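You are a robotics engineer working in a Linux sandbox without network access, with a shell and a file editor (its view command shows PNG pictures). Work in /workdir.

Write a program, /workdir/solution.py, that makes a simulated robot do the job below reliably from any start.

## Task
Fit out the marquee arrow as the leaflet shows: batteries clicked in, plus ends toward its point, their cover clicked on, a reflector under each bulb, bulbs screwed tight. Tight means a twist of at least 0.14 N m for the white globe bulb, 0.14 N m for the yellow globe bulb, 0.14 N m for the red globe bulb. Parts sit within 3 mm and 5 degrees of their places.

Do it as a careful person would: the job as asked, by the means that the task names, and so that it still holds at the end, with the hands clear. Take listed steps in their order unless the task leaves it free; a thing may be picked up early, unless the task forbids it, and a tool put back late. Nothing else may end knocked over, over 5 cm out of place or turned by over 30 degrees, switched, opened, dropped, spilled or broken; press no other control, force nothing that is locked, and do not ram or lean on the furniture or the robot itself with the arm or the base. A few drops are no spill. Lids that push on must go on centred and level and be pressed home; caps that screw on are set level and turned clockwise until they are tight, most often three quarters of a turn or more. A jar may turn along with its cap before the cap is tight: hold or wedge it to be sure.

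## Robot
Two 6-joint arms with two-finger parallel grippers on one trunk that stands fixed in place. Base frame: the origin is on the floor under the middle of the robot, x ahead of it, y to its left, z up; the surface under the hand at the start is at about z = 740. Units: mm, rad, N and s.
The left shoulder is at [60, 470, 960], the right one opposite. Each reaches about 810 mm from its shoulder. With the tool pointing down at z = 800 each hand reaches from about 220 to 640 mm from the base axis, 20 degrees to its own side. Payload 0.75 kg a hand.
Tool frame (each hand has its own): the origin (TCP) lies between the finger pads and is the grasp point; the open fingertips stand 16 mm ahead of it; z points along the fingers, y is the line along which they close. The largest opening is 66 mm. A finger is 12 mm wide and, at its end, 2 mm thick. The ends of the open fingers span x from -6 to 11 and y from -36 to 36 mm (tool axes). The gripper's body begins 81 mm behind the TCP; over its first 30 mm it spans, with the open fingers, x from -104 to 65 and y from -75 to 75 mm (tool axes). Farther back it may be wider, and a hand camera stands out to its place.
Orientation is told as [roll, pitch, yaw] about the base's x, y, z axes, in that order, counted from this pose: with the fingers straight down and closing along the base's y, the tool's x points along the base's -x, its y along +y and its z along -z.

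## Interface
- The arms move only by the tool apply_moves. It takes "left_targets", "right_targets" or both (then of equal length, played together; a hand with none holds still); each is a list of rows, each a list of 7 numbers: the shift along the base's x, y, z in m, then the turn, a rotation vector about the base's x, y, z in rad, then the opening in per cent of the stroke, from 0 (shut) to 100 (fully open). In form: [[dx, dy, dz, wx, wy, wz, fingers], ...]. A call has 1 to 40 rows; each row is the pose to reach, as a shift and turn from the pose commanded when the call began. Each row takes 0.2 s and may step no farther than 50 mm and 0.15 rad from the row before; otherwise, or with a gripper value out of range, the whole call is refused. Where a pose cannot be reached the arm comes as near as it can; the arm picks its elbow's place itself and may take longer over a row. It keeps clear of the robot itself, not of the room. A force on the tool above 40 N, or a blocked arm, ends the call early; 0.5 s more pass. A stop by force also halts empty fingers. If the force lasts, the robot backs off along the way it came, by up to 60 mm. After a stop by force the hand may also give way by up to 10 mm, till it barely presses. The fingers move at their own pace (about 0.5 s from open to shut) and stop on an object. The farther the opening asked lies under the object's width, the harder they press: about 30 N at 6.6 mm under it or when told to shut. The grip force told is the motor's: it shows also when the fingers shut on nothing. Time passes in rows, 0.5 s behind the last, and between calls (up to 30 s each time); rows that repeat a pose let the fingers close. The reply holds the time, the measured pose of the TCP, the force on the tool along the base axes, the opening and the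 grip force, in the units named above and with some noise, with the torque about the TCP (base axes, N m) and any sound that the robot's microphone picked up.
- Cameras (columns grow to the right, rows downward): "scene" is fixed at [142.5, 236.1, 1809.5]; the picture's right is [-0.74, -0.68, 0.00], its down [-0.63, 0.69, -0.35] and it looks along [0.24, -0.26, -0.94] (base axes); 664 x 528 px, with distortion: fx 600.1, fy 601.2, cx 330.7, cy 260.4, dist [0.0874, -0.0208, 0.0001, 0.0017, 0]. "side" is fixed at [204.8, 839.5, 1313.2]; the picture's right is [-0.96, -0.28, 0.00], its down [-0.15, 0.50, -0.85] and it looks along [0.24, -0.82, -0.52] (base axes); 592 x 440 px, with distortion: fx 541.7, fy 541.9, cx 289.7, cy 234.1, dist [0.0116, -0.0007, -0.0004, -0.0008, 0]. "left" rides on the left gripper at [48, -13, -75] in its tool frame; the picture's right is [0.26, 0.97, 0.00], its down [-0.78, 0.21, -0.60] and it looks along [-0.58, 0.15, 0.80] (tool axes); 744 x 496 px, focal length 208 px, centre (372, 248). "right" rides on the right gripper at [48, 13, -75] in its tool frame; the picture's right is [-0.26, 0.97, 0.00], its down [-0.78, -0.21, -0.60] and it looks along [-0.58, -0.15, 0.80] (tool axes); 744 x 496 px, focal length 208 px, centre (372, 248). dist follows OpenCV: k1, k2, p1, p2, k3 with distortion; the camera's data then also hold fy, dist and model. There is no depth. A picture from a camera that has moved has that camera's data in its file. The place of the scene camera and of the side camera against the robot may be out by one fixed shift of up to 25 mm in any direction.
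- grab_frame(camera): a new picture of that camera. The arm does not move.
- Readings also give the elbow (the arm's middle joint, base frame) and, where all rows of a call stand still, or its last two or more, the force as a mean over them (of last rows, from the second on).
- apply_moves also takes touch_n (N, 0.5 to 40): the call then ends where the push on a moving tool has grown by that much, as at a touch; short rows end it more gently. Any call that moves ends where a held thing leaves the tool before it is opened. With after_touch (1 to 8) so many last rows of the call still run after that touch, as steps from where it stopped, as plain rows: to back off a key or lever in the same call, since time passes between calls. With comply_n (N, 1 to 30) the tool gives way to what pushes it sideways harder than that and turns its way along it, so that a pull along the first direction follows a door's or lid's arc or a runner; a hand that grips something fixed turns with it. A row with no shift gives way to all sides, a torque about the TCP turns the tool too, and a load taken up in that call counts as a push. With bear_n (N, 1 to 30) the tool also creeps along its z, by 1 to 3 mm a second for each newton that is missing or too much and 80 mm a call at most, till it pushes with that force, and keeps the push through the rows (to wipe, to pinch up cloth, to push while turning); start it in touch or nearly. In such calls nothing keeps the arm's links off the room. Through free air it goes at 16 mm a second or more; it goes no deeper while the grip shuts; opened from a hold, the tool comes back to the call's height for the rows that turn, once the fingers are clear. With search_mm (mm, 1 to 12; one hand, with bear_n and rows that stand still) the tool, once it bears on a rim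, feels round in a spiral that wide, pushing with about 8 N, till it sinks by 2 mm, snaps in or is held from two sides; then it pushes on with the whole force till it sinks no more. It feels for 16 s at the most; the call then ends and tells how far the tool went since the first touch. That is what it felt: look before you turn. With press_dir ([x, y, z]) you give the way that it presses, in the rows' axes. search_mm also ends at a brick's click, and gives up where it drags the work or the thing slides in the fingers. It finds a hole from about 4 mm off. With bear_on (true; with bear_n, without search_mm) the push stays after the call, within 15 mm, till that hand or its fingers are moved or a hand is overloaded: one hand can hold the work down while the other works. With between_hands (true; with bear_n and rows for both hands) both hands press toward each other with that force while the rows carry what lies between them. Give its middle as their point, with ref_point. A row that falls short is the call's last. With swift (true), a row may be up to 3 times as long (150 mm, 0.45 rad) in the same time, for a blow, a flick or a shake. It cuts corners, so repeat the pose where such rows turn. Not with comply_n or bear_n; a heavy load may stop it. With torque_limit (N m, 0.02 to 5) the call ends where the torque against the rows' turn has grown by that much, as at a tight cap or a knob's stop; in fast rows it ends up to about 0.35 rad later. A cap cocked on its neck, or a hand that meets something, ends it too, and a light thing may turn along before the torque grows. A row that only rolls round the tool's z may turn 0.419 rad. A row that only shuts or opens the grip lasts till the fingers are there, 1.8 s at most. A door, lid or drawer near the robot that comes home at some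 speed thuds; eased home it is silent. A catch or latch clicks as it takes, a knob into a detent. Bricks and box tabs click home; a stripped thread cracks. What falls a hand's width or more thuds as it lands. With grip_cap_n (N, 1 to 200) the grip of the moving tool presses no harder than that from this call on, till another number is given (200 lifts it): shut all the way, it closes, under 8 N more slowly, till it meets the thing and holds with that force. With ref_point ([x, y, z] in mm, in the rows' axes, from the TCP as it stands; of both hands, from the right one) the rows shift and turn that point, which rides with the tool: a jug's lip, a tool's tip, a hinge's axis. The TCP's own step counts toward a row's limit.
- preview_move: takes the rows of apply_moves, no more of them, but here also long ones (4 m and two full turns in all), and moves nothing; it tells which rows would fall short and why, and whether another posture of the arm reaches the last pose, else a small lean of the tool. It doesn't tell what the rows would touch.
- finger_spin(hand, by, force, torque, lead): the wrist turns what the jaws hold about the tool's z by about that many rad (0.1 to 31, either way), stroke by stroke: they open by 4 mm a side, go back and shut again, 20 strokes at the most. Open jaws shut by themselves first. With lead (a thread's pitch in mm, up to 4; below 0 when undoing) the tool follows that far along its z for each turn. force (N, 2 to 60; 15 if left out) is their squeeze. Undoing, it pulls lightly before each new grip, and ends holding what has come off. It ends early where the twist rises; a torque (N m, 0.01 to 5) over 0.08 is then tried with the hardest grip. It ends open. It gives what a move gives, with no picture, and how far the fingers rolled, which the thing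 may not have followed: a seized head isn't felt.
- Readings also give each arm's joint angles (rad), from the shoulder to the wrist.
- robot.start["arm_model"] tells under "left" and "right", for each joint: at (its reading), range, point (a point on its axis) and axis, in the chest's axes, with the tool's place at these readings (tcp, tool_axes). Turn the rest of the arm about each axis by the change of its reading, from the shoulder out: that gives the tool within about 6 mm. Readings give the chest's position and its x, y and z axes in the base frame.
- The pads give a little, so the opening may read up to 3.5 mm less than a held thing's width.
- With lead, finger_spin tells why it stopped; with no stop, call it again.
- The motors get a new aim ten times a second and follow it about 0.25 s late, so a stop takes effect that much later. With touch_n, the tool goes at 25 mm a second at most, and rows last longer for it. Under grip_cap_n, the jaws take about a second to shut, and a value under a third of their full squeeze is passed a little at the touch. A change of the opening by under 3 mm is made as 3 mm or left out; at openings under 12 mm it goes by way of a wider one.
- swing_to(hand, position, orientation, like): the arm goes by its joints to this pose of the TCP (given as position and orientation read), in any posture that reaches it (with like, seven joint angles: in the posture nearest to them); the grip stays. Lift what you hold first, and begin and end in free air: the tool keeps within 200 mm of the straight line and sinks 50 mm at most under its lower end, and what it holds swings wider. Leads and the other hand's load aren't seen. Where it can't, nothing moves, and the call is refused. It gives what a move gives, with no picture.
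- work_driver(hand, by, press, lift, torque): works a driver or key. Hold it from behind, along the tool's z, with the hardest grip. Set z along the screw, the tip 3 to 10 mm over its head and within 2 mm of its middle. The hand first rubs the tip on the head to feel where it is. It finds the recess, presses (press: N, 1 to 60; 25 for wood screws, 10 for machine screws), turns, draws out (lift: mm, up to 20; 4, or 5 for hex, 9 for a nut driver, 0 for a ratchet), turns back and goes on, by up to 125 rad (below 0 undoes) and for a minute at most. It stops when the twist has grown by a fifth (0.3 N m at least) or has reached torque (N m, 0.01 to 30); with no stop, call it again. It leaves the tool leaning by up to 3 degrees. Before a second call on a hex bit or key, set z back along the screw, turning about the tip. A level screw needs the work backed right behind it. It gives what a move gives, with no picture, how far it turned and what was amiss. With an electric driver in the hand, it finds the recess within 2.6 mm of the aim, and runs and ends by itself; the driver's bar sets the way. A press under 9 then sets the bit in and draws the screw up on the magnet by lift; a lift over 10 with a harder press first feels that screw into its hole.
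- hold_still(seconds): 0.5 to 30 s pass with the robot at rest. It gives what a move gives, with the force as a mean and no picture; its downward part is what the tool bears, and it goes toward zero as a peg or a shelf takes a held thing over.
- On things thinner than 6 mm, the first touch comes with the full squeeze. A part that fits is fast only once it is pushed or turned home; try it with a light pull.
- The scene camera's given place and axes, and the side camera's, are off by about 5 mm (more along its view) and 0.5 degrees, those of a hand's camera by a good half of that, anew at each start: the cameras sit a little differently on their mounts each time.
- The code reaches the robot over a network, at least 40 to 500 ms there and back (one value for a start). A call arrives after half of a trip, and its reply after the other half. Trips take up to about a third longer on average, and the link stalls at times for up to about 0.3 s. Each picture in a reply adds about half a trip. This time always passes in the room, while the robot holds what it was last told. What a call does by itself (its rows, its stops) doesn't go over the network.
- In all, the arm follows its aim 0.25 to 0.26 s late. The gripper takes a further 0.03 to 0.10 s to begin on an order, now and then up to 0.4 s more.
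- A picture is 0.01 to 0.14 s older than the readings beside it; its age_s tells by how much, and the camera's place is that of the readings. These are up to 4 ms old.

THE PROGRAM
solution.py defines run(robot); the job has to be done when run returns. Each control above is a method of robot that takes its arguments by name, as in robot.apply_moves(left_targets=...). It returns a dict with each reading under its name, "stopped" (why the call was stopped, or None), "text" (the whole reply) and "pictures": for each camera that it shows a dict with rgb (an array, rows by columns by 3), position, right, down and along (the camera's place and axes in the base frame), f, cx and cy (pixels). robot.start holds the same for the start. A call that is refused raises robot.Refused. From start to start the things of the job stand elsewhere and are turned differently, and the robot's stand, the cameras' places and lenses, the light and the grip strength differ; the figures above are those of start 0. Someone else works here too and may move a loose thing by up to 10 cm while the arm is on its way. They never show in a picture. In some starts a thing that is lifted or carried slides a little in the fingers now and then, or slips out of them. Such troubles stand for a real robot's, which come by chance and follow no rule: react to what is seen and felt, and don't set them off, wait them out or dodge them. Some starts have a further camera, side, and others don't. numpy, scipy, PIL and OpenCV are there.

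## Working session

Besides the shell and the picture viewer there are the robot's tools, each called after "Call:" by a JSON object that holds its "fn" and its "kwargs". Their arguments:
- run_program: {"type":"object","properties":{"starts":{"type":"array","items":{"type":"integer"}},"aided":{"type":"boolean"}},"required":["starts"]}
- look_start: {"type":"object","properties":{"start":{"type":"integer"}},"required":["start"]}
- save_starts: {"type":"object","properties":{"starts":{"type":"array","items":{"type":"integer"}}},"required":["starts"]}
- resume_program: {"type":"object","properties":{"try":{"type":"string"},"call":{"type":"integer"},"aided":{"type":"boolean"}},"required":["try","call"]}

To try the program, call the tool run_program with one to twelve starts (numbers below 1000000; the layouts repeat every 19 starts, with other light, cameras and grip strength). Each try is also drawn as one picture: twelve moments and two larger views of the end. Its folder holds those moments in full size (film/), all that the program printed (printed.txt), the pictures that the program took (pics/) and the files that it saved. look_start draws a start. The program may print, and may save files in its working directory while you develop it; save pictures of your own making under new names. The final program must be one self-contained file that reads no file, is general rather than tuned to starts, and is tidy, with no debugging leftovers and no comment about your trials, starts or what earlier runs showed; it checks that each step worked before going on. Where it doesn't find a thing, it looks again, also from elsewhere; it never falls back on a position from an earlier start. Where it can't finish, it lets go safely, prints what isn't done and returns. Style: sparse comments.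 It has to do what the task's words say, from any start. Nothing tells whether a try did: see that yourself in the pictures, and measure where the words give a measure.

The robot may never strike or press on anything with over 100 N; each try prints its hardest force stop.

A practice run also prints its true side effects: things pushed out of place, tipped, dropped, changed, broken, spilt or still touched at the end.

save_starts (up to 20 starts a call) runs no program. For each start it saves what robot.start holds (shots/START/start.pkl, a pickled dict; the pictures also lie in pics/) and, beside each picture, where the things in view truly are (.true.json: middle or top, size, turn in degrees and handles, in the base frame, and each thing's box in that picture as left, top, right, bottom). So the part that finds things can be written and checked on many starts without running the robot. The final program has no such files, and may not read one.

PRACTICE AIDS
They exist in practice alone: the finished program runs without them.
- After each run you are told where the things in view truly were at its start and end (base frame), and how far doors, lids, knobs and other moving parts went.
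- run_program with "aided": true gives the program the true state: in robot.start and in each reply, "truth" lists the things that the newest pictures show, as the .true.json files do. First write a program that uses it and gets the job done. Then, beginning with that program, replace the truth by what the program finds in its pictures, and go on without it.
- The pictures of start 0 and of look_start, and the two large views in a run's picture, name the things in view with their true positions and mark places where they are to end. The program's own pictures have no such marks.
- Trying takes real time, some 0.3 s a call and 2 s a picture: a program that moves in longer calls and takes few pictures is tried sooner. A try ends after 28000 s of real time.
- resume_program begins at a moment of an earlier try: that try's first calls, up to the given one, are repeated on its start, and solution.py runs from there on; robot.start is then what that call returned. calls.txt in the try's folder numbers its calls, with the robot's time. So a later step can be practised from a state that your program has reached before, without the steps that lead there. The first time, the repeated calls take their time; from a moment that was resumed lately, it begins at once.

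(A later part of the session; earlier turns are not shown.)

View /workdir/runs/041_start90/film.png

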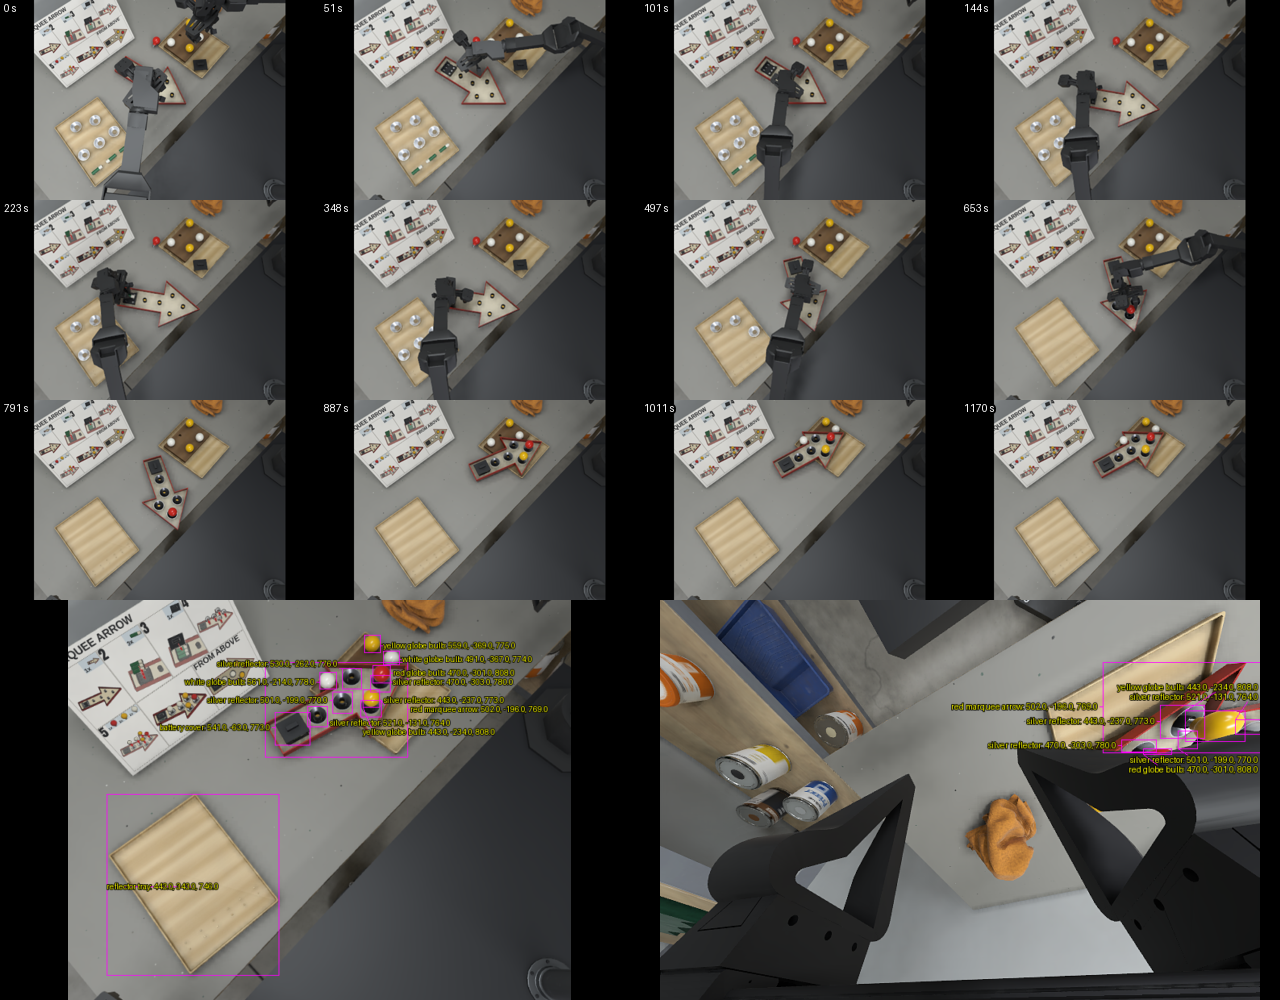

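```bash
cd /workdir && W=190 ./trc 041_start90 | sed -n 380,412p; grep -n "THREAD" src/*.py | head; for r in runs/041_*; do echo $r; W=190 ./trc $(basename $r) | grep -B2 -E "pulled" | grep -v "^--" | awk '{printf "%s | ", $0} NR%3==0{print ""}' | cut -c1-330; done
```

```text
[540] listed white [527. -232. 784.] 1 TRUE [532, -229, 775] y94 t0
[540] listed yellow [439. -269. 784.] 0.85 TRUE [444, -269, 775] y94 t0
[540] listed yellow [534. -377. 784.] 0.818 TRUE [541, -377, 775] y94 t0
[542] globe [440.1 -273.04 784.03] from [1.23 -4.05 0.04] 1 36 TRUE [444, -269, 775] y94 t0
[542] grasp [440.1 -273.04 789.03] slant 2e-06 axis in hand [0. 0. -1.] True 40 54
[545] near [0.12 -0.12 0.23] 0.833 30
[546] settled [0.5 0.35 1.12]
[547] gripped 37.3 15.6 [-0.8 0.46 -0.05]
[549] held [-0.48 0.03 4.94] [0. 0. -1.] moved [-0.01 0.85 -0.01 -0. 0. -0.] 0.87 20
[552] held [-0.54 -0.14 5.54] [0. 0. -1.] moved [-0.07 -0.16 0.6 0.01 0.01 0.01] 0.958 23
[552] arrow [-0.11 0.36 -0. 0.76 0.26 -2.32] 0.792 114
[554] held [-0.62 -0.17 5.67] [0. 0. -1.] moved [-0.08 -0.03 0.13 0.02 0.03 0.01] 0.917 22
[554] arrow [0.23 -0.14 -0.04 0.41 -0.56 0.15] 0.785 106
[558] peck 0 [0.2 -0.11 8.54] [-4. -7.4 3.2]
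[561] turn 5.74 5.73 [-1.22 -0.76 -3.34] [-2.9 -6.8 6.6] [-0.09 0.22 0.14] 36.8
[563] held [-0.83 0.01 5.2] [0. 0. -1.] moved [-0.21 0.17 -0.47 -0. 0. -0.] 0.826 19
[563] arrow weak 0.532 115
[563] arrow [0.75 -2.16 0.96 0.45 -0.57 -4.66] 0.542 117
[563] pulled [-1.35 -1.02 11.05] [-1.7 -5.5 -9.]
[563] TROUBLE the thread does not catch
[563] checkpoint trouble
[564] put down [351.58 -269.28 777.01] 0.8 [0.35 0.62 0.7] 1 -3
[571] scene arrow [420.76 -240.67 -1.94] 0.696 False had [384.41 -39.12 2.75] TRUE [420, -230, 770] y-111 t2
[571] trays [-0. -0.01 0.] [-0.35 0.04 0.]
[571] listed white [526. -232. 784.] 1 TRUE [531, -229, 775] y94 t0
[571] listed yellow [366. -294. 762.] 0.968 TRUE [358, -265, 806] y122 t2
[571] listed white [449. -356. 784.] 0.917 TRUE [453, -353, 777] y90 t16
[571] listed yellow [533. -377. 784.] 0.812 TRUE [541, -377, 775] y94 t0
[573] globe [357.59 -268.11 792.47] from [-8.38 26. 29.99] 0.679 19 TRUE [363, -258, 802] y125 t3
[573] axis [0.42 0.47 -0.78] 141.4 7.35
[575] globe [356.51 -263.62 796.23] from [-1.09 4.49 3.76] 0.25 9 TRUE [399, -241, 808] y170 t5
[575] TROUBLE the yellow is not where it was seen
[575] checkpoint trouble
src/f_bench.py:5:BATTERY_SEAT, COVER_SEAT, BULB_SEAT, THREAD, PITCH = 15.0, 16.0, 48.0, 9.0, 3.0
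src/g_hand.py:582:        self.move(self.tool.shifted((THREAD + 5 - self.over(seat)) * UP), pace=6.0, force=NO_FORCE)
src/g_hand.py:587:        return self.over(seat) > THREAD + 1.5 or norm((self.tool(self.held.pose.p) - seat.p)[:2]) > 4
src/g_hand.py:608:                resists = self.turn(3.0 if height > THREAD - 1 else 0.5) or self.torque[2] > 0.22
runs/041_start86
[417] held [2.86 -0.02 5.34] [-0.15 -0. -0.99] moved [0. 0.15 -1.04 -0. -0.01 -0.] 0.947 18 | [417] arrow [-2.56 -3.14 1. -1.64 1.2 -0.85] 0.807 67 | [417] pulled [2. 2.08 8.48] [2.2 3.4 -9.4] | 
[489] held [-0.58 0.01 2.75] [0. 0. -1.] moved [-0.07 -0.03 -2.25 0. -0.02 -0.] 1 23 | [489] arrow [-1.94 -3.21 0.89 0.66 1.36 14.29] 0.788 104 | [489] pulled [0.49 0.12 6.84] [-0.9 -1.9 -10.5] | 
[558] held [-2.11 -0.02 2.09] [0.01 -0. -1.] moved [-0.1 -0.05 -0.21 0. 0. 0.] 0.957 22 | [558] arrow [-2.73 -4.62 0.83 -1.55 0.77 -10.05] 0.81 115 | [558] pulled [0.36 0.05 6.36] [0.1 0.4 -10.9] | 
[688] held [-1.06 0.24 6.23] [-0.65 -0.11 -0.76] moved [-0.01 -0.07 0.25 16.77 63.78 -16.52] 0.757 28 | [688] arrow [3.91 -1.32 2.28 1.19 -2.91 -10.79] 0.914 74 | [688] pulled [0.39 -0.19 8.45] [-3.1 -7.9 -9.3] | 
[811] held [-0.28 0.08 3.83] [0. -0. -1.] moved [0.01 -0.02 -0.53 0.01 -0. 0.] 1 24 | [811] arrow [-0.87 -2.52 0.21 1.8 0.6 -10.11] 0.748 95 | [811] pulled [0.1 -0.11 6.47] [6.7 9. -11.] | 
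runs/041_start87
[422] held [-0.86 -0.13 1.75] [-0.51 0.01 -0.86] moved [-0.39 -0.03 -0.3 -8.87 12.24 5.32] 0.794 27 | [422] arrow [-0.32 -2.08 0.47 -1.28 -0.06 13.43] 0.848 128 | [422] pulled [1.23 -0.02 8.02] [0.1 0.6 -8.6] | 
[509] arrow weak 0.657 111 | [509] arrow [-0.63 -2.84 0.64 1.44 1.82 9.29] 0.669 113 | [509] pulled [-0.39 -1.21 8.6] [-2.6 -3.1 -8.6] | 
[582] held [3.91 0.03 9.53] [-0.01 0. -1.] moved [0.17 0.03 -0.12 -0. 0.01 0.] 0.963 26 | [582] arrow [-2.66 -3.61 0.96 -0.16 0.64 17.12] 0.826 76 | [582] pulled [0.31 0.19 6.42] [2.3 2.1 -10.8] | 
[674] held [-0.73 0.3 3.21] [-0.57 -0.13 -0.81] moved [-0.3 -0.03 0.13 -7.58 -2.23 5.5] 0.778 28 | [674] arrow [-0.06 -1.11 0.44 -1.08 -0.46 2.06] 0.959 71 | [674] pulled [0.2 -0.13 8.49] [7.8 7.4 -6.6] | 
[767] held [1.38 -0. 3.81] [-0. -0. -1.] moved [-0.05 -0.04 -2. 0. -0. 0.] 1 23 | [767] arrow [-1.62 -1.51 0.23 1.09 -1.77 -27.42] 0.791 136 | [767] pulled [0.12 -0.2 6.57] [11.6 12.7 -11.3] | 
runs/041_start88
[355] held [0.18 0.03 3.49] [-0. 0. -1.] moved [0.11 0.04 -3.05 -0. -0.06 -0.] 0.917 22 | [355] arrow [-2.84 -3.81 -0.06 -0.83 1.98 22.86] 0.765 75 | [355] pulled [1.73 0.01 8.06] [2.6 1.2 -11.5] | 
[434] held [-0.84 -0.05 3.77] [0. 0. -1.] moved [-0.48 -0.03 -1.57 -0. -0.01 -0.] 0.913 21 | [434] arrow [-1.69 -3.28 -0.07 5.98 0.07 15.43] 0.829 145 | [434] pulled [-0.35 -0.54 7.13] [0.9 0.2 -11.2] | 
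[507] arrow weak 0.202 17 | [507] arrow [-4.39 -6.03 0.53 -0.05 0.63 29.75] 0.783 65 | [507] pulled [2.63 0.78 8.46] [1.6 2.7 -11.6] | 
[577] held [-0.25 0.06 2.65] [0. -0. -1.] moved [0.01 -0.02 -2.04 0. 0.01 0.] 1 24 | [577] arrow [-3.03 -2.19 0.33 1.75 3.31 10.88] 0.86 129 | [577] pulled [0.34 -0.08 6.84] [-1.2 0.1 -12.3] | 
[651] arrow weak 0.453 43 | [651] arrow [-3.88 -4.58 0.37 -0.97 -0.48 -40.14] 0.789 75 | [651] pulled [0.28 -0.06 8.63] [9.1 6.3 -10.3] | 
runs/041_start89
[435] held [-0.67 -0.04 2.7] [0. 0.01 -1.] moved [-0.28 0.05 0.05 -0. -0.03 -0.] 0.87 20 | [435] arrow [-1.47 -1.64 1.4 0.48 1.26 10.22] 0.663 59 | [435] pulled [0.11 -0.08 5.91] [4.1 3.6 -10.9] | 
[507] arrow weak 0.54 74 | [507] arrow [-2.25 -2.57 0.94 -0.22 2.74 17.08] 0.555 76 | [507] pulled [0.25 -2.12 9.06] [-1.9 -3.4 -10.1] | 
[578] held [-3.81 -0.14 2.19] [0.01 -0. -1.] moved [-0.1 0.05 -0.34 -0. -0.01 -0.] 0.957 22 | [578] arrow [-1.05 -3.41 1.03 0.54 0.83 14.3] 0.889 56 | [578] pulled [0.11 -0.07 6.51] [2.2 1.8 -11.1] | 
[653] held [0.28 -0. 2.94] [-0. 0. -1.] moved [-0.05 0.14 -1.04 0. 0.01 0.] 0.957 22 | [653] arrow [-2.06 -1.47 0.49 1.53 -1.91 8.45] 0.809 106 | [653] pulled [0.13 -0.19 6.46] [3.3 2.1 -12.] | 
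[733] held [0.11 0.17 5.24] [-0.59 -0.01 -0.81] moved [0.48 0.1 -0.49 7.06 -32.68 -5.06] 0.816 31 | [733] arrow [-1.79 -1.81 0.54 -3.24 -0.57 -2.44] 0.941 80 | [733] pulled [-0.07 -0.03 8.44] [5.4 3.7 -6.] | 
runs/041_start90
[461] arrow weak 0.556 65 | [461] arrow [-0.66 -5.55 0.14 -0.5 0.32 31.18] 0.764 84 | [461] pulled [-0.41 1.1 7.97] [3.7 7.5 -7.9] | 
[563] arrow weak 0.532 115 | [563] arrow [0.75 -2.16 0.96 0.45 -0.57 -4.66] 0.542 117 | [563] pulled [-1.35 -1.02 11.05] [-1.7 -5.5 -9.] | 
runs/041_start91
[457] held [0.07 0.56 3.83] [-0.6 -0.11 -0.79] moved [-0.31 0.16 -0.78 -3.09 31.9 1.14] 0.861 31 | [457] arrow [-0.39 0.46 0.43 2.44 2.34 8.6] 0.736 92 | [457] pulled [0.58 -0.33 8.36] [-1.2 -2.3 -8.9] | 
[569] held [-1.61 -0.06 3.89] [0. 0. -1.] moved [-0.28 -0.03 -0.15 -0. -0.02 -0.] 1 23 | [569] arrow [-0.79 -3.05 0.07 3.51 0.89 12.02] 0.804 135 | [569] pulled [-0.46 -0.81 7.58] [6.1 8.5 -9.] | 
[636] held [0.75 0.04 2.6] [0. -0. -1.] moved [0.14 0.06 -0.33 0. 0. 0.] 1 23 | [636] arrow [-2. -1.68 0.74 0.03 -0. 5.93] 0.833 75 | [636] pulled [0.24 0.42 6.7] [2.9 2.1 -11.2] | 
[701] held [-0.5 0.09 3.17] [0. -0. -1.] moved [-0.2 0.04 -0.97 0. 0.01 0.] 1 23 | [701] arrow [-3.96 -6.07 1.44 -0.18 6.65 24.87] 0.727 112 | [701] pulled [0.45 0. 6.78] [-3. -4.2 -11.6] | 
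[798] arrow weak 0.434 43 | [798] arrow [0.31 -3.62 0.54 -0.53 -1.56 -34.64] 0.667 64 | [798] pulled [-3.66 0.24 9.26] [7.6 6. -10.5] | 
runs/041_start92
[372] arrow weak 0.595 91 | [372] arrow [-2.1 -11.13 0.09 -1.07 -0.52 -14.06] 0.84 131 | [372] pulled [0.28 1.18 7.79] [3.8 7.2 -8.6] | 
[480] held [-0.52 0.07 2.26] [0. 0. -1.] moved [0.38 0.02 -2.18 -0. -0. -0.] 1 23 | [480] arrow [-3.24 -5.76 0.35 2.03 -0.57 8.29] 0.846 104 | [480] pulled [0.12 0.11 6.4] [0.7 3.9 -11.3] | 
[555] held [0.63 0.03 3.59] [-0. -0. -1.] moved [-0.01 -0.03 -0.85 0. 0.01 0.] 1 23 | [555] arrow [-3.63 -1.45 2.12 -3.38 0.87 -21.62] 0.696 103 | [555] pulled [-0.17 0.55 6.92] [-2.2 -0.7 -10.1] | 
[649] held [-0.99 -0.03 3.15] [0. -0. -1.] moved [0.23 0.08 -2.88 -0. -0.02 0.] 1 23 | [649] arrow [-1.4 -3.53 1.59 -4.52 -1.28 -8.16] 0.801 137 | [649] pulled [-0.01 0.63 6.87] [4.8 7.4 -11.3] | 
[735] held [1. -0.02 2.49] [-0.01 0. -1.] moved [0.22 -0.06 -2.93 -0. 0. 0.] 1 23 | [735] arrow [-0.74 -3.22 0.11 0.57 -2.2 26.33] 0.961 148 | [735] pulled [0.05 0.1 6.47] [6.8 9.6 -11.8] | 
runs/041_start93
[355] held [0.08 -0.02 2.8] [0.01 0. -1.] moved [-0.07 0.02 -0.17 -0. 0. -0.] 1 23 | [355] arrow [-1.54 -1.51 0.3 -1.94 -2.06 -8.24] 0.829 121 | [355] pulled [-0.07 -0.05 5.94] [1.9 0.6 -8.9] | 
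[423] held [-0.64 0.1 3.64] [-0. 0. -1.] moved [-0.19 0.15 -1.61 -0. -0.01 -0.] 1 23 | [423] arrow [-3.99 -2.78 1.58 -1.83 -0.73 -22.7] 0.776 66 | [423] pulled [0.7 0.42 6.88] [1.1 2.7 -9.1] | 
[495] held [0.62 0.07 2.82] [-0. 0. -1.] moved [0.14 0.07 -1.41 -0.01 0. -0.] 0.913 21 | [495] arrow [-2.82 -3.46 1.43 -3.03 -6.5 -25.23] 0.925 149 | [495] pulled [-0.13 -0.07 5.91] [-1.7 -1.5 -10.8] | 
[593] arrow weak 0.523 69 | [593] arrow [1.97 -1.86 2.22 1.19 -1.71 -16.1] 0.523 69 | [593] pulled [-0.77 0.51 8.85] [-1.5 -5.4 -9.4] | 
[707] held [0.25 0.16 6.86] [0. 0.01 -1.] moved [0.07 0.01 -0.51 0. 0.01 0.] 0.96 24 | [707] arrow [-2.83 -2.39 0.06 -0.86 0.25 24.23] 0.912 187 | [707] pulled [0.02 0.23 6.81] [4. 7.1 -9.9] | 
runs/041_start94
[358] held [-0.56 -0.16 3.73] [0. 0. -1.] moved [-0.24 0.09 -0.25 -0. 0.01 -0.] 0.833 20 | [358] arrow [-2.09 -1.36 0.34 -0.17 2.04 -12.19] 0.808 139 | [358] pulled [0.02 -0.07 5.86] [0.7 2.1 -8.2] | 
[429] held [0.04 -0.08 5.53] [-0. 0.01 -1.] moved [-0.19 0.04 -0.26 -0.01 -0.01 -0.] 0.917 22 | [429] arrow [-3.27 -1.6 0.88 -3.98 -0.33 -16.71] 0.804 82 | [429] pulled [0.56 0.19 6.71] [3.4 3.6 -10.5] | 
[504] held [-1.14 -0.06 2.96] [0. -0. -1.] moved [-0.01 0.02 -0.31 -0.01 0. -0.01] 0.826 19 | [504] arrow [-1.78 -2.18 1.05 -0.33 -4.76 -13.45] 0.779 134 | [504] pulled [-0.19 -0.67 6.98] [-1.3 -0.3 -9.2] | 
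[605] held [-1.84 0.38 6.35] [-0.65 -0.18 -0.74] moved [0.52 0.25 -1.11 -17.7 35.62 13.48] 0.925 37 | [605] arrow [0.4 -0.52 2.11 -2.45 -3.04 5.55] 0.677 90 | [605] pulled [0.11 -0.48 8.72] [-3.7 -3.7 -10.9] | 
[688] held [-1.11 0.15 2.84] [0. 0. -1.] moved [0.33 0.3 -2.11 -0. -0.04 -0.] 0.957 22 | [688] arrow [-1.73 -1.4 1.85 5.58 6.03 11.03] 0.866 168 | [688] pulled [0.7 -0.17 6.87] [-1.6 -0.8 -9.4] | 
runs/041_start95
[370] held [0.21 -0.16 2.67] [0. 0. -1.] moved [0.01 0.03 -0.25 -0. -0.01 -0.] 0.87 20 | [370] arrow [-3.53 -2.36 0.14 -0.12 -1.31 -24.1] 0.8 128 | [370] pulled [0.04 0.41 6.1] [4.1 3.2 -8.9] | 
[442] held [-1.36 -0.08 3.86] [0. 0. -1.] moved [-0.1 0.07 -0.17 -0. 0.01 0.] 1 25 | [442] arrow [-2.06 -2.34 1.18 -1.99 -0.57 -10.57] 0.79 79 | [442] pulled [0.51 0.22 6.54] [3.8 5.9 -8.9] | 
[509] arrow weak 0.572 99 | [509] arrow [-0.99 0.7 0.88 -4.64 -4.07 5.11] 0.572 99 | [509] pulled [-0.99 -1.27 10.11] [-1.9 -2.8 -8.1] | 
[581] held [2.08 -0. 2.86] [-0. -0. -1.] moved [0.2 -0.07 -1.85 -0. 0. 0.] 1 23 | [581] arrow [-4.88 -5.31 0.53 -3.22 1.52 -17.42] 0.851 131 | [581] pulled [0.4 0.41 6.92] [-0.2 -2. -11.9] | 
[686] held [0.66 -0.24 2.71] [-0.6 0.17 -0.78] moved [0.02 0.33 -1.58 -25.88 47.03 22.57] 0.432 16 | [686] arrow [-0.25 -0.71 0.5 2.2 1.37 12.82] 0.796 86 | [686] pulled [0.25 1.08 9.29] [1.1 4.9 -9.2] | 
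runs/041_start96
[339] held [-0.1 0.15 3.35] [-0.51 -0.06 -0.86] moved [-0.56 -0.09 -0.87 0.58 10.43 -0.53] 0.743 26 | [339] arrow [-0.72 -1.84 -2.07 -0.36 -2.93 22.51] 0.667 90 | [339] pulled [-1.84 -2.01 9.9] [2.3 3.4 -8.5] | 
[417] held [1.5 -0.01 2.75] [-0. -0. -1.] moved [0.17 0.08 -2.49 0. -0.01 0.] 0.958 23 | [417] arrow [-1.44 -2.08 0.54 5.17 -0.35 8.64] 0.93 173 | [417] pulled [-0.34 -0.31 6.86] [4.2 7.2 -9.9] | 
[498] held [0.4 0.12 2.85] [-0. -0. -1.] moved [0.02 0.14 -1.1 0. -0.01 -0.] 0.957 22 | [498] arrow [-0.21 -2.39 0.98 -0.27 0.93 15.02] 0.884 84 | [498] pulled [-0.34 0.55 6.43] [2.3 4.3 -11.7] | 
[570] held [-1.33 0.06 4.17] [-0. -0. -1.] moved [-1.34 -0.02 -1.04 -0. 0.02 0.] 0.739 17 | [570] arrow [-1.96 -4.37 0.7 -2.97 1.95 11.2] 0.923 132 | [570] pulled [-0.24 -0.48 4.36] [0.8 0.2 -13.] | 
[639] held [-2.36 -0.08 4.] [0.01 -0. -1.] moved [-0.64 -0.08 -0.51 0.01 -0.04 0.] 0.826 19 | [639] arrow [-1.36 -3.1 0.77 -3.3 -4.03 -18.72] 0.884 129 | [639] pulled [-0.47 -0.09 5.12] [0.7 1.2 -12.3] | 
runs/041_start97
[450] held [-1.16 0.04 1.34] [-0. 0.01 -1.] moved [-0.15 0.01 -0.27 -0. 0. -0.] 0.913 21 | [450] arrow [-1.57 -2.56 0.7 5.69 3.69 16.51] 0.794 104 | [450] pulled [0.37 0.15 6.19] [3.1 4.3 -8.7] | 
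[528] arrow weak 0.563 121 | [528] arrow [0.17 -0.69 0.87 3.43 -0.31 -8.66] 0.605 130 | [528] pulled [-0.45 -1.08 9.81] [-2.3 -2.7 -7.7] | 
[610] held [0.34 0.09 3.28] [-0.01 0. -1.] moved [-0.11 0.14 -0.94 0. 0. 0.] 1 23 | [610] arrow [-3.78 -0.72 0.51 0.02 1.23 6.37] 0.741 80 | [610] pulled [2.74 0.15 8.11] [2.3 0.1 -10.9] | 
[683] held [-0.57 0.02 3.71] [-0. 0. -1.] moved [-0.29 -0.14 -0.78 -0. 0. -0.] 0.913 21 | [683] arrow [-2.84 -4.1 -0.02 3.52 4.59 18.23] 0.875 147 | [683] pulled [0.38 0.32 6.84] [6.4 5.7 -11.7] | 
[770] held [0.37 0.05 4.65] [0.01 -0. -1.] moved [-0.06 0.1 -0.79 -0. 0. -0.] 1 25 | [770] arrow [-1.41 -2.37 0.05 1.93 1.47 -22.36] 0.938 166 | [770] pulled [0.36 0.16 6.95] [4.3 2.9 -11.] | 
```

```bash
cd /workdir && cat dev/harness.py | head -120; cat tmp/crop.py; cat tmp/t_entry.py | head -40; ls runs/041_start90 runs/041_start90/pics | head -40; W=190 ./trc 040_start77 | grep -B4 -A2 pulled
```

```text
import pickle,cv2,numpy as np,time,traceback,io,os,glob,sys,shutil
np.set_printoptions(linewidth=200,suppress=True,precision=2)
H=None
def P(*a):
    if not isinstance(H,Proxy): return
    s=' '.join(('%.3g'%x if abs(x)<100 else '%.1f'%x) if isinstance(x,float) else str(x) for x in a)
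    with open('trace.txt','a') as f: f.write('[%d] %s\n'%(H.n,s))
def pack(r):
    r=dict(r)
    if r.get('pictures'):
        r['pictures']={c:dict(p,rgb=cv2.imencode('.png',np.ascontiguousarray(p['rgb']),[cv2.IMWRITE_PNG_COMPRESSION,1])[1].tobytes()) for c,p in r['pictures'].items()}
    return r
def unpack(r):
    r=dict(r)
    if r.get('pictures'):
        r['pictures']={c:dict(p,rgb=cv2.imdecode(np.frombuffer(p['rgb'],np.uint8),1)) for c,p in r['pictures'].items()}
    return r
class Proxy:
    def __init__(s,robot,n=0):
        s.real=robot;s.start=robot.start;s.Refused=robot.Refused;s.n=n;s.truth=robot.start.get('truth')
        s.f=open('log.pkl','wb');s.put(dict(n=n,name='start',kw={},r=pack(robot.start)))
    def put(s,e): pickle.dump(e,s.f);s.f.flush()
    def __getattr__(s,name):
        if name.startswith('__'): raise AttributeError(name)
        def call(**kw):
            r=getattr(s.real,name)(**kw);s.n+=1
            if r.get('truth') is not None: s.truth=r['truth']
            s.put(dict(n=s.n,name=name,kw=kw,r=pack(r)))
            if r.get('stopped'): P('stopped:',r['stopped'])
            for line in r.get('text','').split('\n'):
                if line and not line.startswith(('left','right','chest','time_s','stops so far')) and name!='grab_frame' and not (r.get('stopped') and r['stopped'] in line): P('  >',line[:260])
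            return r
        return call
def truth(name=''):
    T=H.truth['things'] if isinstance(H.truth,dict) else H.truth
    return [t for t in T if name in t['name']]
def tb(name,near=None):
    if H is None or not getattr(H,'truth',None): return ''
    T=truth({'white':'white g','yellow':'yellow g','red':'red g','battery':'green b','reflector':'silver'}.get(name,name))
    if near is not None: T=sorted(T,key=lambda t:np.linalg.norm(np.array(t['centre'][:2])-near[:2]))[:1]
    return 'TRUE '+' | '.join('%s y%g t%g'%(t['centre'],t['yaw'],t['tilt']) for t in T)
class Pk(pickle.Pickler):
    def persistent_id(s,o): return 'robot' if isinstance(o,Proxy) else None
class Un(pickle.Unpickler):
    def persistent_load(s,i): return H
def checkpoint(obj,label=''):
    if not isinstance(H,Proxy): return
    os.makedirs('ck',exist_ok=True)
    with open('ck/%d.pkl'%H.n,'wb') as f: Pk(f).dump(obj)
    P('checkpoint',label)
def restore(path=None):
    return Un(open(path or H.resume,'rb')).load()
def launch(robot,main,resume):
    global H
    H=Proxy(robot,int(resume[1]) if resume else 0)
    H.__dict__['resume']='/workdir/runs/%s/ck/%s.pkl'%tuple(resume[:2]) if resume else None
    shutil.copy('/workdir/dev/cur.py','cur.py.txt')
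    t=time.time()
    try: main(H)
    except Exception:
        P(traceback.format_exc());print(traceback.format_exc()[-1500:])
    P('end; real %.0f s cpu %.0f s'%(time.time()-t,time.process_time()))
def load(run):
    L=[]
    with open('/workdir/runs/%s/log.pkl'%run,'rb') as f:
        while True:
            try: L.append(pickle.load(f))
            except EOFError: break
    return {e['n']:e for e in L}
from t_ver import *
import re,sys
run=sys.argv[1];L=load(run);F=Fake(L);tr=open(f'runs/{run}/trace.txt').read().split('\n');ims=[]
for n in map(int,sys.argv[2:]):
    J=job_at(run,n);h=J.hands[L[n]['kw']['camera']=='right'];v=hand_view(F,h,n);S=2.2;model=None;p=h.tool.p
    for l in tr:
        m=re.match(r'\[%d\] (held|globe|inspect \w+) \[([^\]]*)\] (?:\[([^\]]*)\])?'%n,l)
        if m:
            p=np.array(m.group(2).split(),float);z=unit(np.array(m.group(3).split(),float)) if m.group(3) else UP
            pose=Pose(p,framed(z,vec(1,.1,0)));pose=h.tool*pose if m.group(1)=='held' else pose;p=pose.p
            model=globe_model if m.group(1)=='globe' else reflector_model if h.width>43 else battery_model if h.width<20 else bulb_model
            break
    im=draw(v,model,pose,s=S) if model else cv2.resize(bgr(v),None,fx=S,fy=S)
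    x,y=(v.project(p)*S).astype(int);r=200
    im=cv2.copyMakeBorder(im,r,r,r,r,0)[y:y+2*r,x:x+2*r].copy()
    cv2.putText(im,str(n),(3,15),0,0.5,(0,255,255),1);ims.append(im)
while len(ims)%3: ims.append(ims[0]*0)
cv2.imwrite('tmp/v.png',np.vstack([np.hstack(ims[i:i+3]) for i in range(0,len(ims),3)]))
import glob,re,numpy as np
rows=[]
for f in sorted(glob.glob('runs/0[23]*/trace.txt')):
    L=open(f).read().split('\n')
    for i,l in enumerate(L):
        if re.match(r'\[\d+\] turn ',l):
            j=i-1
            while 'stopped' in L[j] or '>' in L[j]: j-=1
            if ' peck ' not in L[j]: continue
            nums=lambda s:[float(x) for x in re.findall(r'-?\d+\.?\d*(?:e-?\d+)?',s.split(']',1)[1].split('TRUE')[0])]
            pk=nums(L[j]);tn=nums(l)
            rg=next((m for m in L[i:i+8] if ' regrip ' in m),None)
            hl=next((m for m in L[j::-1] if ' held ' in m),None)
            if not rg: continue
            r=nums(rg);h=nums(hl)
            rows.append((f[5:-10],l.split(']')[0][1:],pk,tn,r,h))
print(len(rows))
ok=[r for r in rows if r[4][3]>0.55]
for name,fn in dict(peckz=lambda r:r[2][3],pecklat=lambda r:np.hypot(*r[2][1:3]),peckF=lambda r:np.hypot(*r[2][4:6]),turnlat=lambda r:np.hypot(*r[3][2:4]),turndz=lambda r:r[3][4],endz=lambda r:r[2][3]+r[3][4],regz=lambda r:r[4][2],n=lambda r:r[2][0]).items():
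    print(name,np.percentile([fn(r) for r in ok],[0,5,25,50,75,95,100]).round(2),'bad',[round(fn(r),2) for r in rows if r[4][3]<=0.55])
for r in rows:
    if r[4][3]<=0.55 or r[2][3]>9.9 or r[4][2]>9.5: print(r[0],r[1],'peck',r[2],'turn',r[3][:5],r[3][-1],'regrip',r[4],'held',r[5][:6])
runs/041_start90:
calls.txt
ck
cur.py.txt
film
film.png
log.pkl
pics
printed.txt
solution.py
trace.txt

runs/041_start90/pics:
000_left.json
000_left.png
000_right.json
000_right.png
000_scene.json
000_scene.png
000_side.json
000_side.png
004_scene.json
004_scene.png
007_left.json
007_left.png
009_left.json
009_left.png
012_left.json
012_left.png
014_left.json
014_left.png
017_left.json
017_left.png
019_left.json
019_left.png
025_right.json
025_right.png
027_right.json
027_right.png
030_right.json
[925] peck 10 [2.06 1.76 9.4] [-0.1 -6.2 2.7]
[926] turn 0.7 -0.151 [4.36 -3.28 -1.85] [-2.5 -11.4 7.3] [-0.02 0. 0.05] 38.3
[928] held [0.02 -0.05 5.51] [-0.84 0.08 -0.54] moved [-0.76 -0.1 -0.03 -0.79 10.56 1.74] 0.619 26
[928] arrow [0.31 -0.31 0.05 -0.75 -3.28 -1.45] 0.731 98
[928] pulled [7.76 -5.83 16.25] [1.8 5.3 -4.6]
[928] TROUBLE the thread does not catch
[928] checkpoint trouble
--
[954] turn 1.26 0.646 [0.06 0.24 -0.86] [-7.2 -15.4 7.7] [-0.08 -0.03 0.12] 38
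[956] held [-1.01 0.21 4.89] [-0.59 -0.06 -0.81] moved [-0.96 -0.01 0.23 -13.89 24.88 9.59] 0.795 31
[956] arrow weak 0.641 84
[956] arrow [0.86 -0.92 2.05 -2.56 0.48 1.83] 0.641 84
[956] pulled [-0.39 0.53 8.95] [-4.2 -7.4 -10.1]
[963] arrow [0.3 0.64 -0.13 -0.69 -2.21 5.54] 0.836 143
[963] regrip [0.01 0.3 8.48] 0.967 29 TRUE [345, -21, 789] y82 t0
--
[1020] peck 0 [0.05 -0.11 8.45] [3.5 5.1 8.2]
[1023] turn 5.74 5.74 [-0.97 -1.35 -3.03] [4.4 8.7 0.5] [-0.03 0.15 0.1] 36.3
[1025] held [-2.29 0.03 2.76] [0.01 -0. -1.] moved [0.07 0.13 -0.92 0. 0. 0.] 1 23
[1025] arrow [-1.96 -4.33 0.47 -1.46 1.67 33.27] 0.886 179
[1025] pulled [0.17 0.02 6.41] [-2.9 -2.7 -9.6]
[1031] arrow [-0.02 0.33 -0.32 -0.26 -0.15 -0.82] 0.962 101
[1031] regrip [0.04 0.4 6.61] 0.912 31 TRUE [298, 28, 787] y-48 t0
```

```bash
cd /workdir && cat src/a_core.py
```

```text
"""Fits out the marquee arrow: batteries, cover, reflectors, bulbs."""
import copy
import itertools
import math
import re
from collections import namedtuple
from functools import cached_property, lru_cache

import cv2
import numpy as np
from scipy.optimize import least_squares
from scipy.sparse import csgraph, csr_matrix
from scipy.spatial.transform import Rotation

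from harness import P, checkpoint, tb  #D
cv2.setNumThreads(1)

TABLE = 740.0
UP = np.array([0.0, 0.0, 1.0])
DOWNWARD = np.diag([-1.0, 1.0, -1.0])
STROKE, FINGERTIP = 66.0, 16.0
PLATE_FRONT, PLATE_TOP = 177.0, 834.0  # the plate that the arms stand on


class Trouble(Exception):
    """A step did not work."""


# ---------------------------------------------------------------- geometry

def vec(*values):
    return np.array(values, float)


def norm(v):
    return float(np.linalg.norm(v))


def unit(v):
    return v / (np.linalg.norm(v, axis=-1, keepdims=True) + 1e-12)


def rot(v):
    return cv2.Rodrigues(np.asarray(v, float))[0]


def rotvec(R):
    return Rotation.from_matrix(R).as_rotvec()


def rot_y(a):
    c, s = math.cos(a), math.sin(a)
    return np.array([[c, 0, s], [0, 1, 0], [-s, 0, c]])


def rot_z(a):
    c, s = math.cos(a), math.sin(a)
    return np.array([[c, -s, 0], [s, c, 0], [0, 0, 1]])


def wrap(a):
    return (a + math.pi) % (2 * math.pi) - math.pi


def heading(v):
    return math.atan2(v[1], v[0])


def angle(a, b):
    return math.acos(np.clip(unit(a) @ unit(b), -1, 1))


def turn_onto(a, b):
    """The least rotation that takes direction a to direction b."""
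    return rot(unit(np.cross(a, b)) * angle(a, b))


def framed(z, x):
    """The rotation with that z axis whose x axis is nearest to x."""
    y = unit(np.cross(z, x))
    return np.c_[np.cross(y, z), y, z]


class Pose:
    def __init__(self, p, R=None):
        self.p = np.array(p, float)
        self.R = np.eye(3) if R is None else R

    def __mul__(self, other):
        return Pose(self.p + self.R @ other.p, self.R @ other.R)

    def __call__(self, points):
        return np.asarray(points, float) @ self.R.T + self.p

    @property
    def inv(self):
        return Pose(-self.R.T @ self.p, self.R.T)

    @property
    def yaw(self):
        return heading(self.R[:, 0])

    def shifted(self, d):
        return Pose(self.p + d, self.R)

    def turned(self, R, about):
        return Pose(about + R @ (self.p - about), R @ self.R)

    def nudged(self, x):
        return Pose(self.p + x[:3], rot(x[3:]) @ self.R)

    def minus(self, other):
        return np.r_[self.p - other.p, rotvec(self.R @ other.R.T)]


def flat(x, y, yaw, z=TABLE):
    return Pose([x, y, z], rot_z(yaw))


def pointing(p, yaw, lean=0.0):
    """Tool pose, fingers down, that leans toward its yaw about the closing line."""
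    return Pose(p, rot_z(yaw) @ rot_y(-lean) @ DOWNWARD)


# -------------------------------------------------------------------- arms

class Chain:
    """Kinematics of one arm. Errors: 6 joint zeros, 3 shifts, 2 tilts, 3 lengths."""

    def __init__(self, model, chest, errors=np.zeros(14)):
        self.model, self.chest = model, chest
        points = np.array(model['point'])
        upper = points[3] - points[1]
        hand = np.array(model['tcp']) - points[5]
        side = model['axis'][0][2]
        self.signs = vec(side, 1, 1, side, 1, side)
        self.bend = math.atan2(norm(upper[:2]), upper[2]) - model['at'][1]
        self.lengths = vec(norm(upper), norm(points[5] - points[3]), norm(hand)) + errors[11:]
        self.zeros = errors[:6]
        self.base = Pose(chest + points[1] + errors[6:9], rot(np.r_[errors[9:11], 0]))
        self.limits = np.delete(model['range'], 2, 0)

    def frames(self, q):
        q = q + self.zeros
        waist = self.base.R @ rot_z(q[0])
        elbow = self.base.p + self.lengths[0] * (waist @ rot_y(q[1] + self.bend))[:, 2]
        forearm = waist @ rot_y(q[1] + q[2]) @ rot_z(q[3])
        wrist = elbow + self.lengths[1] * forearm[:, 2]
        R = forearm @ rot_y(q[4]) @ rot_z(q[5])
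        points = [self.base.p, self.base.p, elbow, wrist, wrist, wrist]
        axes = [waist[:, 2], waist[:, 1], waist[:, 1], forearm[:, 2], forearm[:, 1], R[:, 2]]
        return Pose(wrist + self.lengths[2] * R[:, 2], R), np.array(points), np.array(axes)

    def pose(self, q):
        return self.frames(q)[0]

    def jacobian(self, q):
        tool, points, axes = self.frames(q)
        return np.vstack([np.cross(axes, tool.p - points).T, axes.T])

    def span(self, tool):
        return norm(tool.p - self.lengths[2] * tool.R[:, 2] - self.base.p)

    def joints(self, tool, slack=1e-6):
        """Elbow-up joint angles; out of reach the arm is stretched toward the pose."""
        tool = self.base.inv * tool
        a, b, c = self.lengths
        w = tool.p - c * tool.R[:, 2]
        d = min(norm(w), a + b - slack)
        q0 = heading(w)
        inner = math.acos(np.clip((a * a + d * d - b * b) / (2 * a * d), -1, 1))
        q1 = math.atan2(norm(w[:2]), w[2]) - inner - self.bend
        q2 = math.acos(np.clip((d * d - a * a - b * b) / (2 * a * b), -1, 1)) + self.bend
        M = (rot_z(q0) @ rot_y(q1 + q2)).T @ tool.R
        wrist = heading(M[:, 2]), math.acos(np.clip(M[2, 2], -1, 1)), math.atan2(M[2, 1], -M[2, 0])
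        return vec(q0, q1, q2, *wrist) - self.zeros


class Arm:
    """Moves one arm in calibrated space and makes up for its joints' friction."""

    STIFFNESS = vec(150, 235, 235, 20, 20, 10)
    NOISE = vec(1.2, 2.0, 2.5, 4.0, 3.5, 4.0) * 1e-3
    SPAN = 594.0

    def __init__(self, robot, name):
        start = robot.start
        self.robot, self.name = robot, name
        self.side = 1 if name == 'left' else -1
        self.nominal = self.chain = Chain(start['arm_model'][name], np.array(start['chest position']))
        along = unit(vec(-0.5766, 0.1528 * self.side, 0.8026))
        right = unit(np.cross(np.cross(along, [0.256 * self.side, 0.9667, 0]), along))
        self.nominal_mount = self.mount = Pose([48.2, -12.75 * self.side, -75.0],
                                               np.c_[right, np.cross(along, right), along])
        self.opening = STROKE
        self.read(start)
        self.command = Pose(self.nominal.pose(self.q).p, DOWNWARD)
        self.aim = self.nominal.joints(self.command)
        self.bias, self.play = np.zeros(6), vec(5.5, 12, 7.5, 2, 1.5, 4) * 1e-3
        self.bias = self.aim - self.aim_for(self.q)
        self.doubt = np.tile(np.diag([0.01, 0.002]) ** 2, (6, 1, 1))
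        self.lost, self.clicked, self.held, self.load = False, False, None, np.zeros(6)

    @property
    def tool(self):
        return self.chain.pose(self.q)

    def read(self, reply):
        def get(key):
            return np.array(reply[f'{self.name}_{key}'], float)

        turn = Rotation.from_euler('xyz', get('orientation')).as_matrix()
        self.q = self.nominal.joints(Pose(get('position'), turn @ DOWNWARD))
        self.width = float(get('width'))
        self.force, self.torque = get('wrist_force'), get('torque')
        self.reply = reply

    def reaches(self, tool, margin=0.0):
        if self.chain.span(tool) > self.SPAN - margin:
            return False
        q = self.chain.joints(tool)
        inside = (q > self.chain.limits[:, 0] + 0.1) & (q < self.chain.limits[:, 1] - 0.1)
        if not (inside.all() and q[4] > 0.3 and abs(q[3]) < 1.5):
            return False
        if tool.p[0] > PLATE_FRONT + 160:
            return True
        points = self.nominal.pose(q)(gripper_points(STROKE))
        return not ((points[:, 0] < PLATE_FRONT + 8) & (points[:, 2] < PLATE_TOP + 8)).any()

    def line(self, q, goal, pace=45.0):
        """Joint rows of an eased straight move from the joints q."""
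        start, end = self.chain.pose(q), self.chain.joints(goal, 3.0)
        change = goal.minus(start)
        lean = np.cross(start.R[:, 2], goal.R[:, 2])
        lean = unit(lean) * angle(start.R[:, 2], goal.R[:, 2])
        steps = max(norm(change[:3]) / pace, norm(change[3:]) / 0.14, np.abs(end - q).max() / 0.2)
        count = int(1.3 * steps) + 2
        rows = []
        for t in np.linspace(0, 1, count + 1)[1:]:
            s = t + 0.3 * t * t * (1 - t) * 3 - 0.3 * t * (1 - t) ** 2
            row = self.chain.joints(Pose(start.p + s * change[:3], rot(s * lean) @ start.R), 3.0)
            row[5] = q[5] + s * (end[5] - q[5])
            rows.append(row)
        return rows

    def stretch(self, q):
        """How much more than usual the arm's own weight loads the shoulder."""
        wrist = self.nominal.frames(q)[1][3] - self.nominal.base.p
        return vec(0, norm(wrist[:2]) / 555 - 0.72, 0, 0, 0, 0)

    def aim_for(self, q, way=0):
        """The motor aims under which the joints, coming that way, stop at q."""
        stretch = self.stretch(q)
        return q + self.bias - 0.04 * stretch + way * (1 + stretch) * self.play

    def aims(self, rows):
        """Motor aims that lead each joint through its friction; and each joint's last way."""
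        aims, last, aim, way = [], self.q, self.aim - self.load, np.zeros(6)
        for row in rows:
            moving = np.abs(row - last) > 7e-4
            way = np.where(moving, np.sign(row - last), way)
            aim = np.where(moving, self.aim_for(row, way), aim)
            last = np.where(moving, row, last)
            aims.append(aim)
        return aims, way

    def strain(self, q, force):
        return self.chain.jacobian(q)[:3].T @ force / 1000 / self.STIFFNESS

    def send(self, aims, opening=None, **options):
        """Plays motor aims, split to the robot's limits; returns why it stopped, if it did."""
        if opening is not None:
            self.opening = min(opening, STROKE)
        rows, last = [], self.aim
        for aim in aims:
            step = self.nominal.pose(aim).minus(self.nominal.pose(last))
            rolls = np.abs(aim - last)[:5].max() < 1e-9
            turn = abs(aim - last)[5] / 0.4 if rolls else norm(step[3:]) / 0.145
            parts = int(max(norm(step[:3]) / 48, turn)) + 1
            rows += [last + (aim - last) * (k + 1) / parts for k in range(parts)]
            last = aim
        while rows:
            targets = []
            for aim in rows[:40]:
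                change = self.nominal.pose(aim).minus(self.command)
                if norm(change[3:]) > 2.9:
                    break
                targets.append([*(change[:3] / 1000), *change[3:], 100 * self.opening / STROKE])
            try:
                reply = self.robot.apply_moves(**{self.name + '_targets': targets}, **options)
            except self.robot.Refused as refusal:
                raise Trouble(str(refusal))
            self.aim = rows[len(targets) - 1]
            self.command = self.nominal.pose(self.aim)
            rows = rows[len(targets):]
            self.read(reply)
            self.clicked |= bool(re.search('heard.*(snap|click)', reply['text']))
            if reply['stopped']:
                self.resync()
                return reply['stopped']
        return None

    def resync(self):
        """Guesses the robot's commanded pose after the robot itself has changed it."""
        self.aim, self.lost, self.load = self.aim_for(self.q), True, np.zeros(6)
        self.command = self.nominal.pose(self.aim)

    def follow(self, rows, opening=None, force=None, **options):
        """Moves through joint rows against a force; with none it learns the joints' sag and friction."""
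        before = self.q
        aims, way = self.aims(rows)
        forces = np.broadcast_to(0 if force is None else force, (len(rows), 3))
        loads = np.array([self.strain(row, force) for row, force in zip(rows, forces)])
        self.load = loads[-1]
        stopped = self.send(aims + loads, opening, **options)
        if force is None and not stopped:
            if not self.lost and norm(self.tool.p - self.chain.pose(rows[-1]).p) > 30:
                self.resync()
                return 'the arm fell short'
            self.learn(way, np.abs(np.array(rows) - before).max(0))
        return stopped

    def learn(self, way, travel):
        if self.lost:
            self.aim, self.lost = self.aim_for(self.q, way), False
            self.command = self.nominal.pose(self.aim)
            self.doubt[:, 0, 0] += (2 * self.NOISE + self.play * (way == 0)) ** 2
            return
        self.doubt[:, 0, 0] += (0.25 * self.NOISE) ** 2 + (0.012 * min(travel[:5].max(), 0.4)) ** 2
        self.doubt[:, 1, 1] += (0.002 * min(travel[:5].max(), 0.4)) ** 2
        surprises = self.aim - self.aim_for(self.q, way)
        for k in np.flatnonzero(way):
            h = vec(1, way[k])
            gain = self.doubt[k] @ h / (h @ self.doubt[k] @ h + self.NOISE[k] ** 2)
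            self.bias[k] += gain[0] * surprises[k]
            self.play[k] = max(0, self.play[k] + gain[1] * surprises[k])
            self.doubt[k] -= np.outer(gain, h @ self.doubt[k])

    def move(self, *goals, opening=None, pace=45.0, force=None):
        rows = [self.q]
        for goal in goals:
            rows += self.line(rows[-1], goal, pace)
        stopped = self.follow(rows[1:], opening, force)
        if stopped:
            raise Trouble(stopped)

    def settle(self, goal, within=0.6, tries=4):
        """Corrects the pose until the tool is within so many mm of the goal."""
        for _ in range(tries):
            error = self.tool.minus(goal)
            if norm(error[:3] * [1, 1, 0.5]) + 30 * norm(error[3:]) < within + 0.15:
                break
            self.move(goal, pace=12.0)

    def bear(self, q, force):
        """Presses with a force from where the joints q would put the tool."""
        self.load = self.strain(q, force)
        aim = self.aim_for(q) + self.load
        return self.send([(self.aim + aim) / 2, aim])

    def relax(self):
        return self.bear(self.q, np.zeros(3))

    def grip(self, opening, force=200):
        self.send([self.aim] * 2, opening, grip_cap_n=force)

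    def look(self):
        picture = self.robot.grab_frame(camera=self.name)['pictures'][self.name]
        view = View(picture)
        self.q = view.q = self.nominal.joints(view.pose * self.nominal_mount.inv)
        view.arm, view.width = self, self.width
        view.pose = self.tool * self.mount
        return view
```

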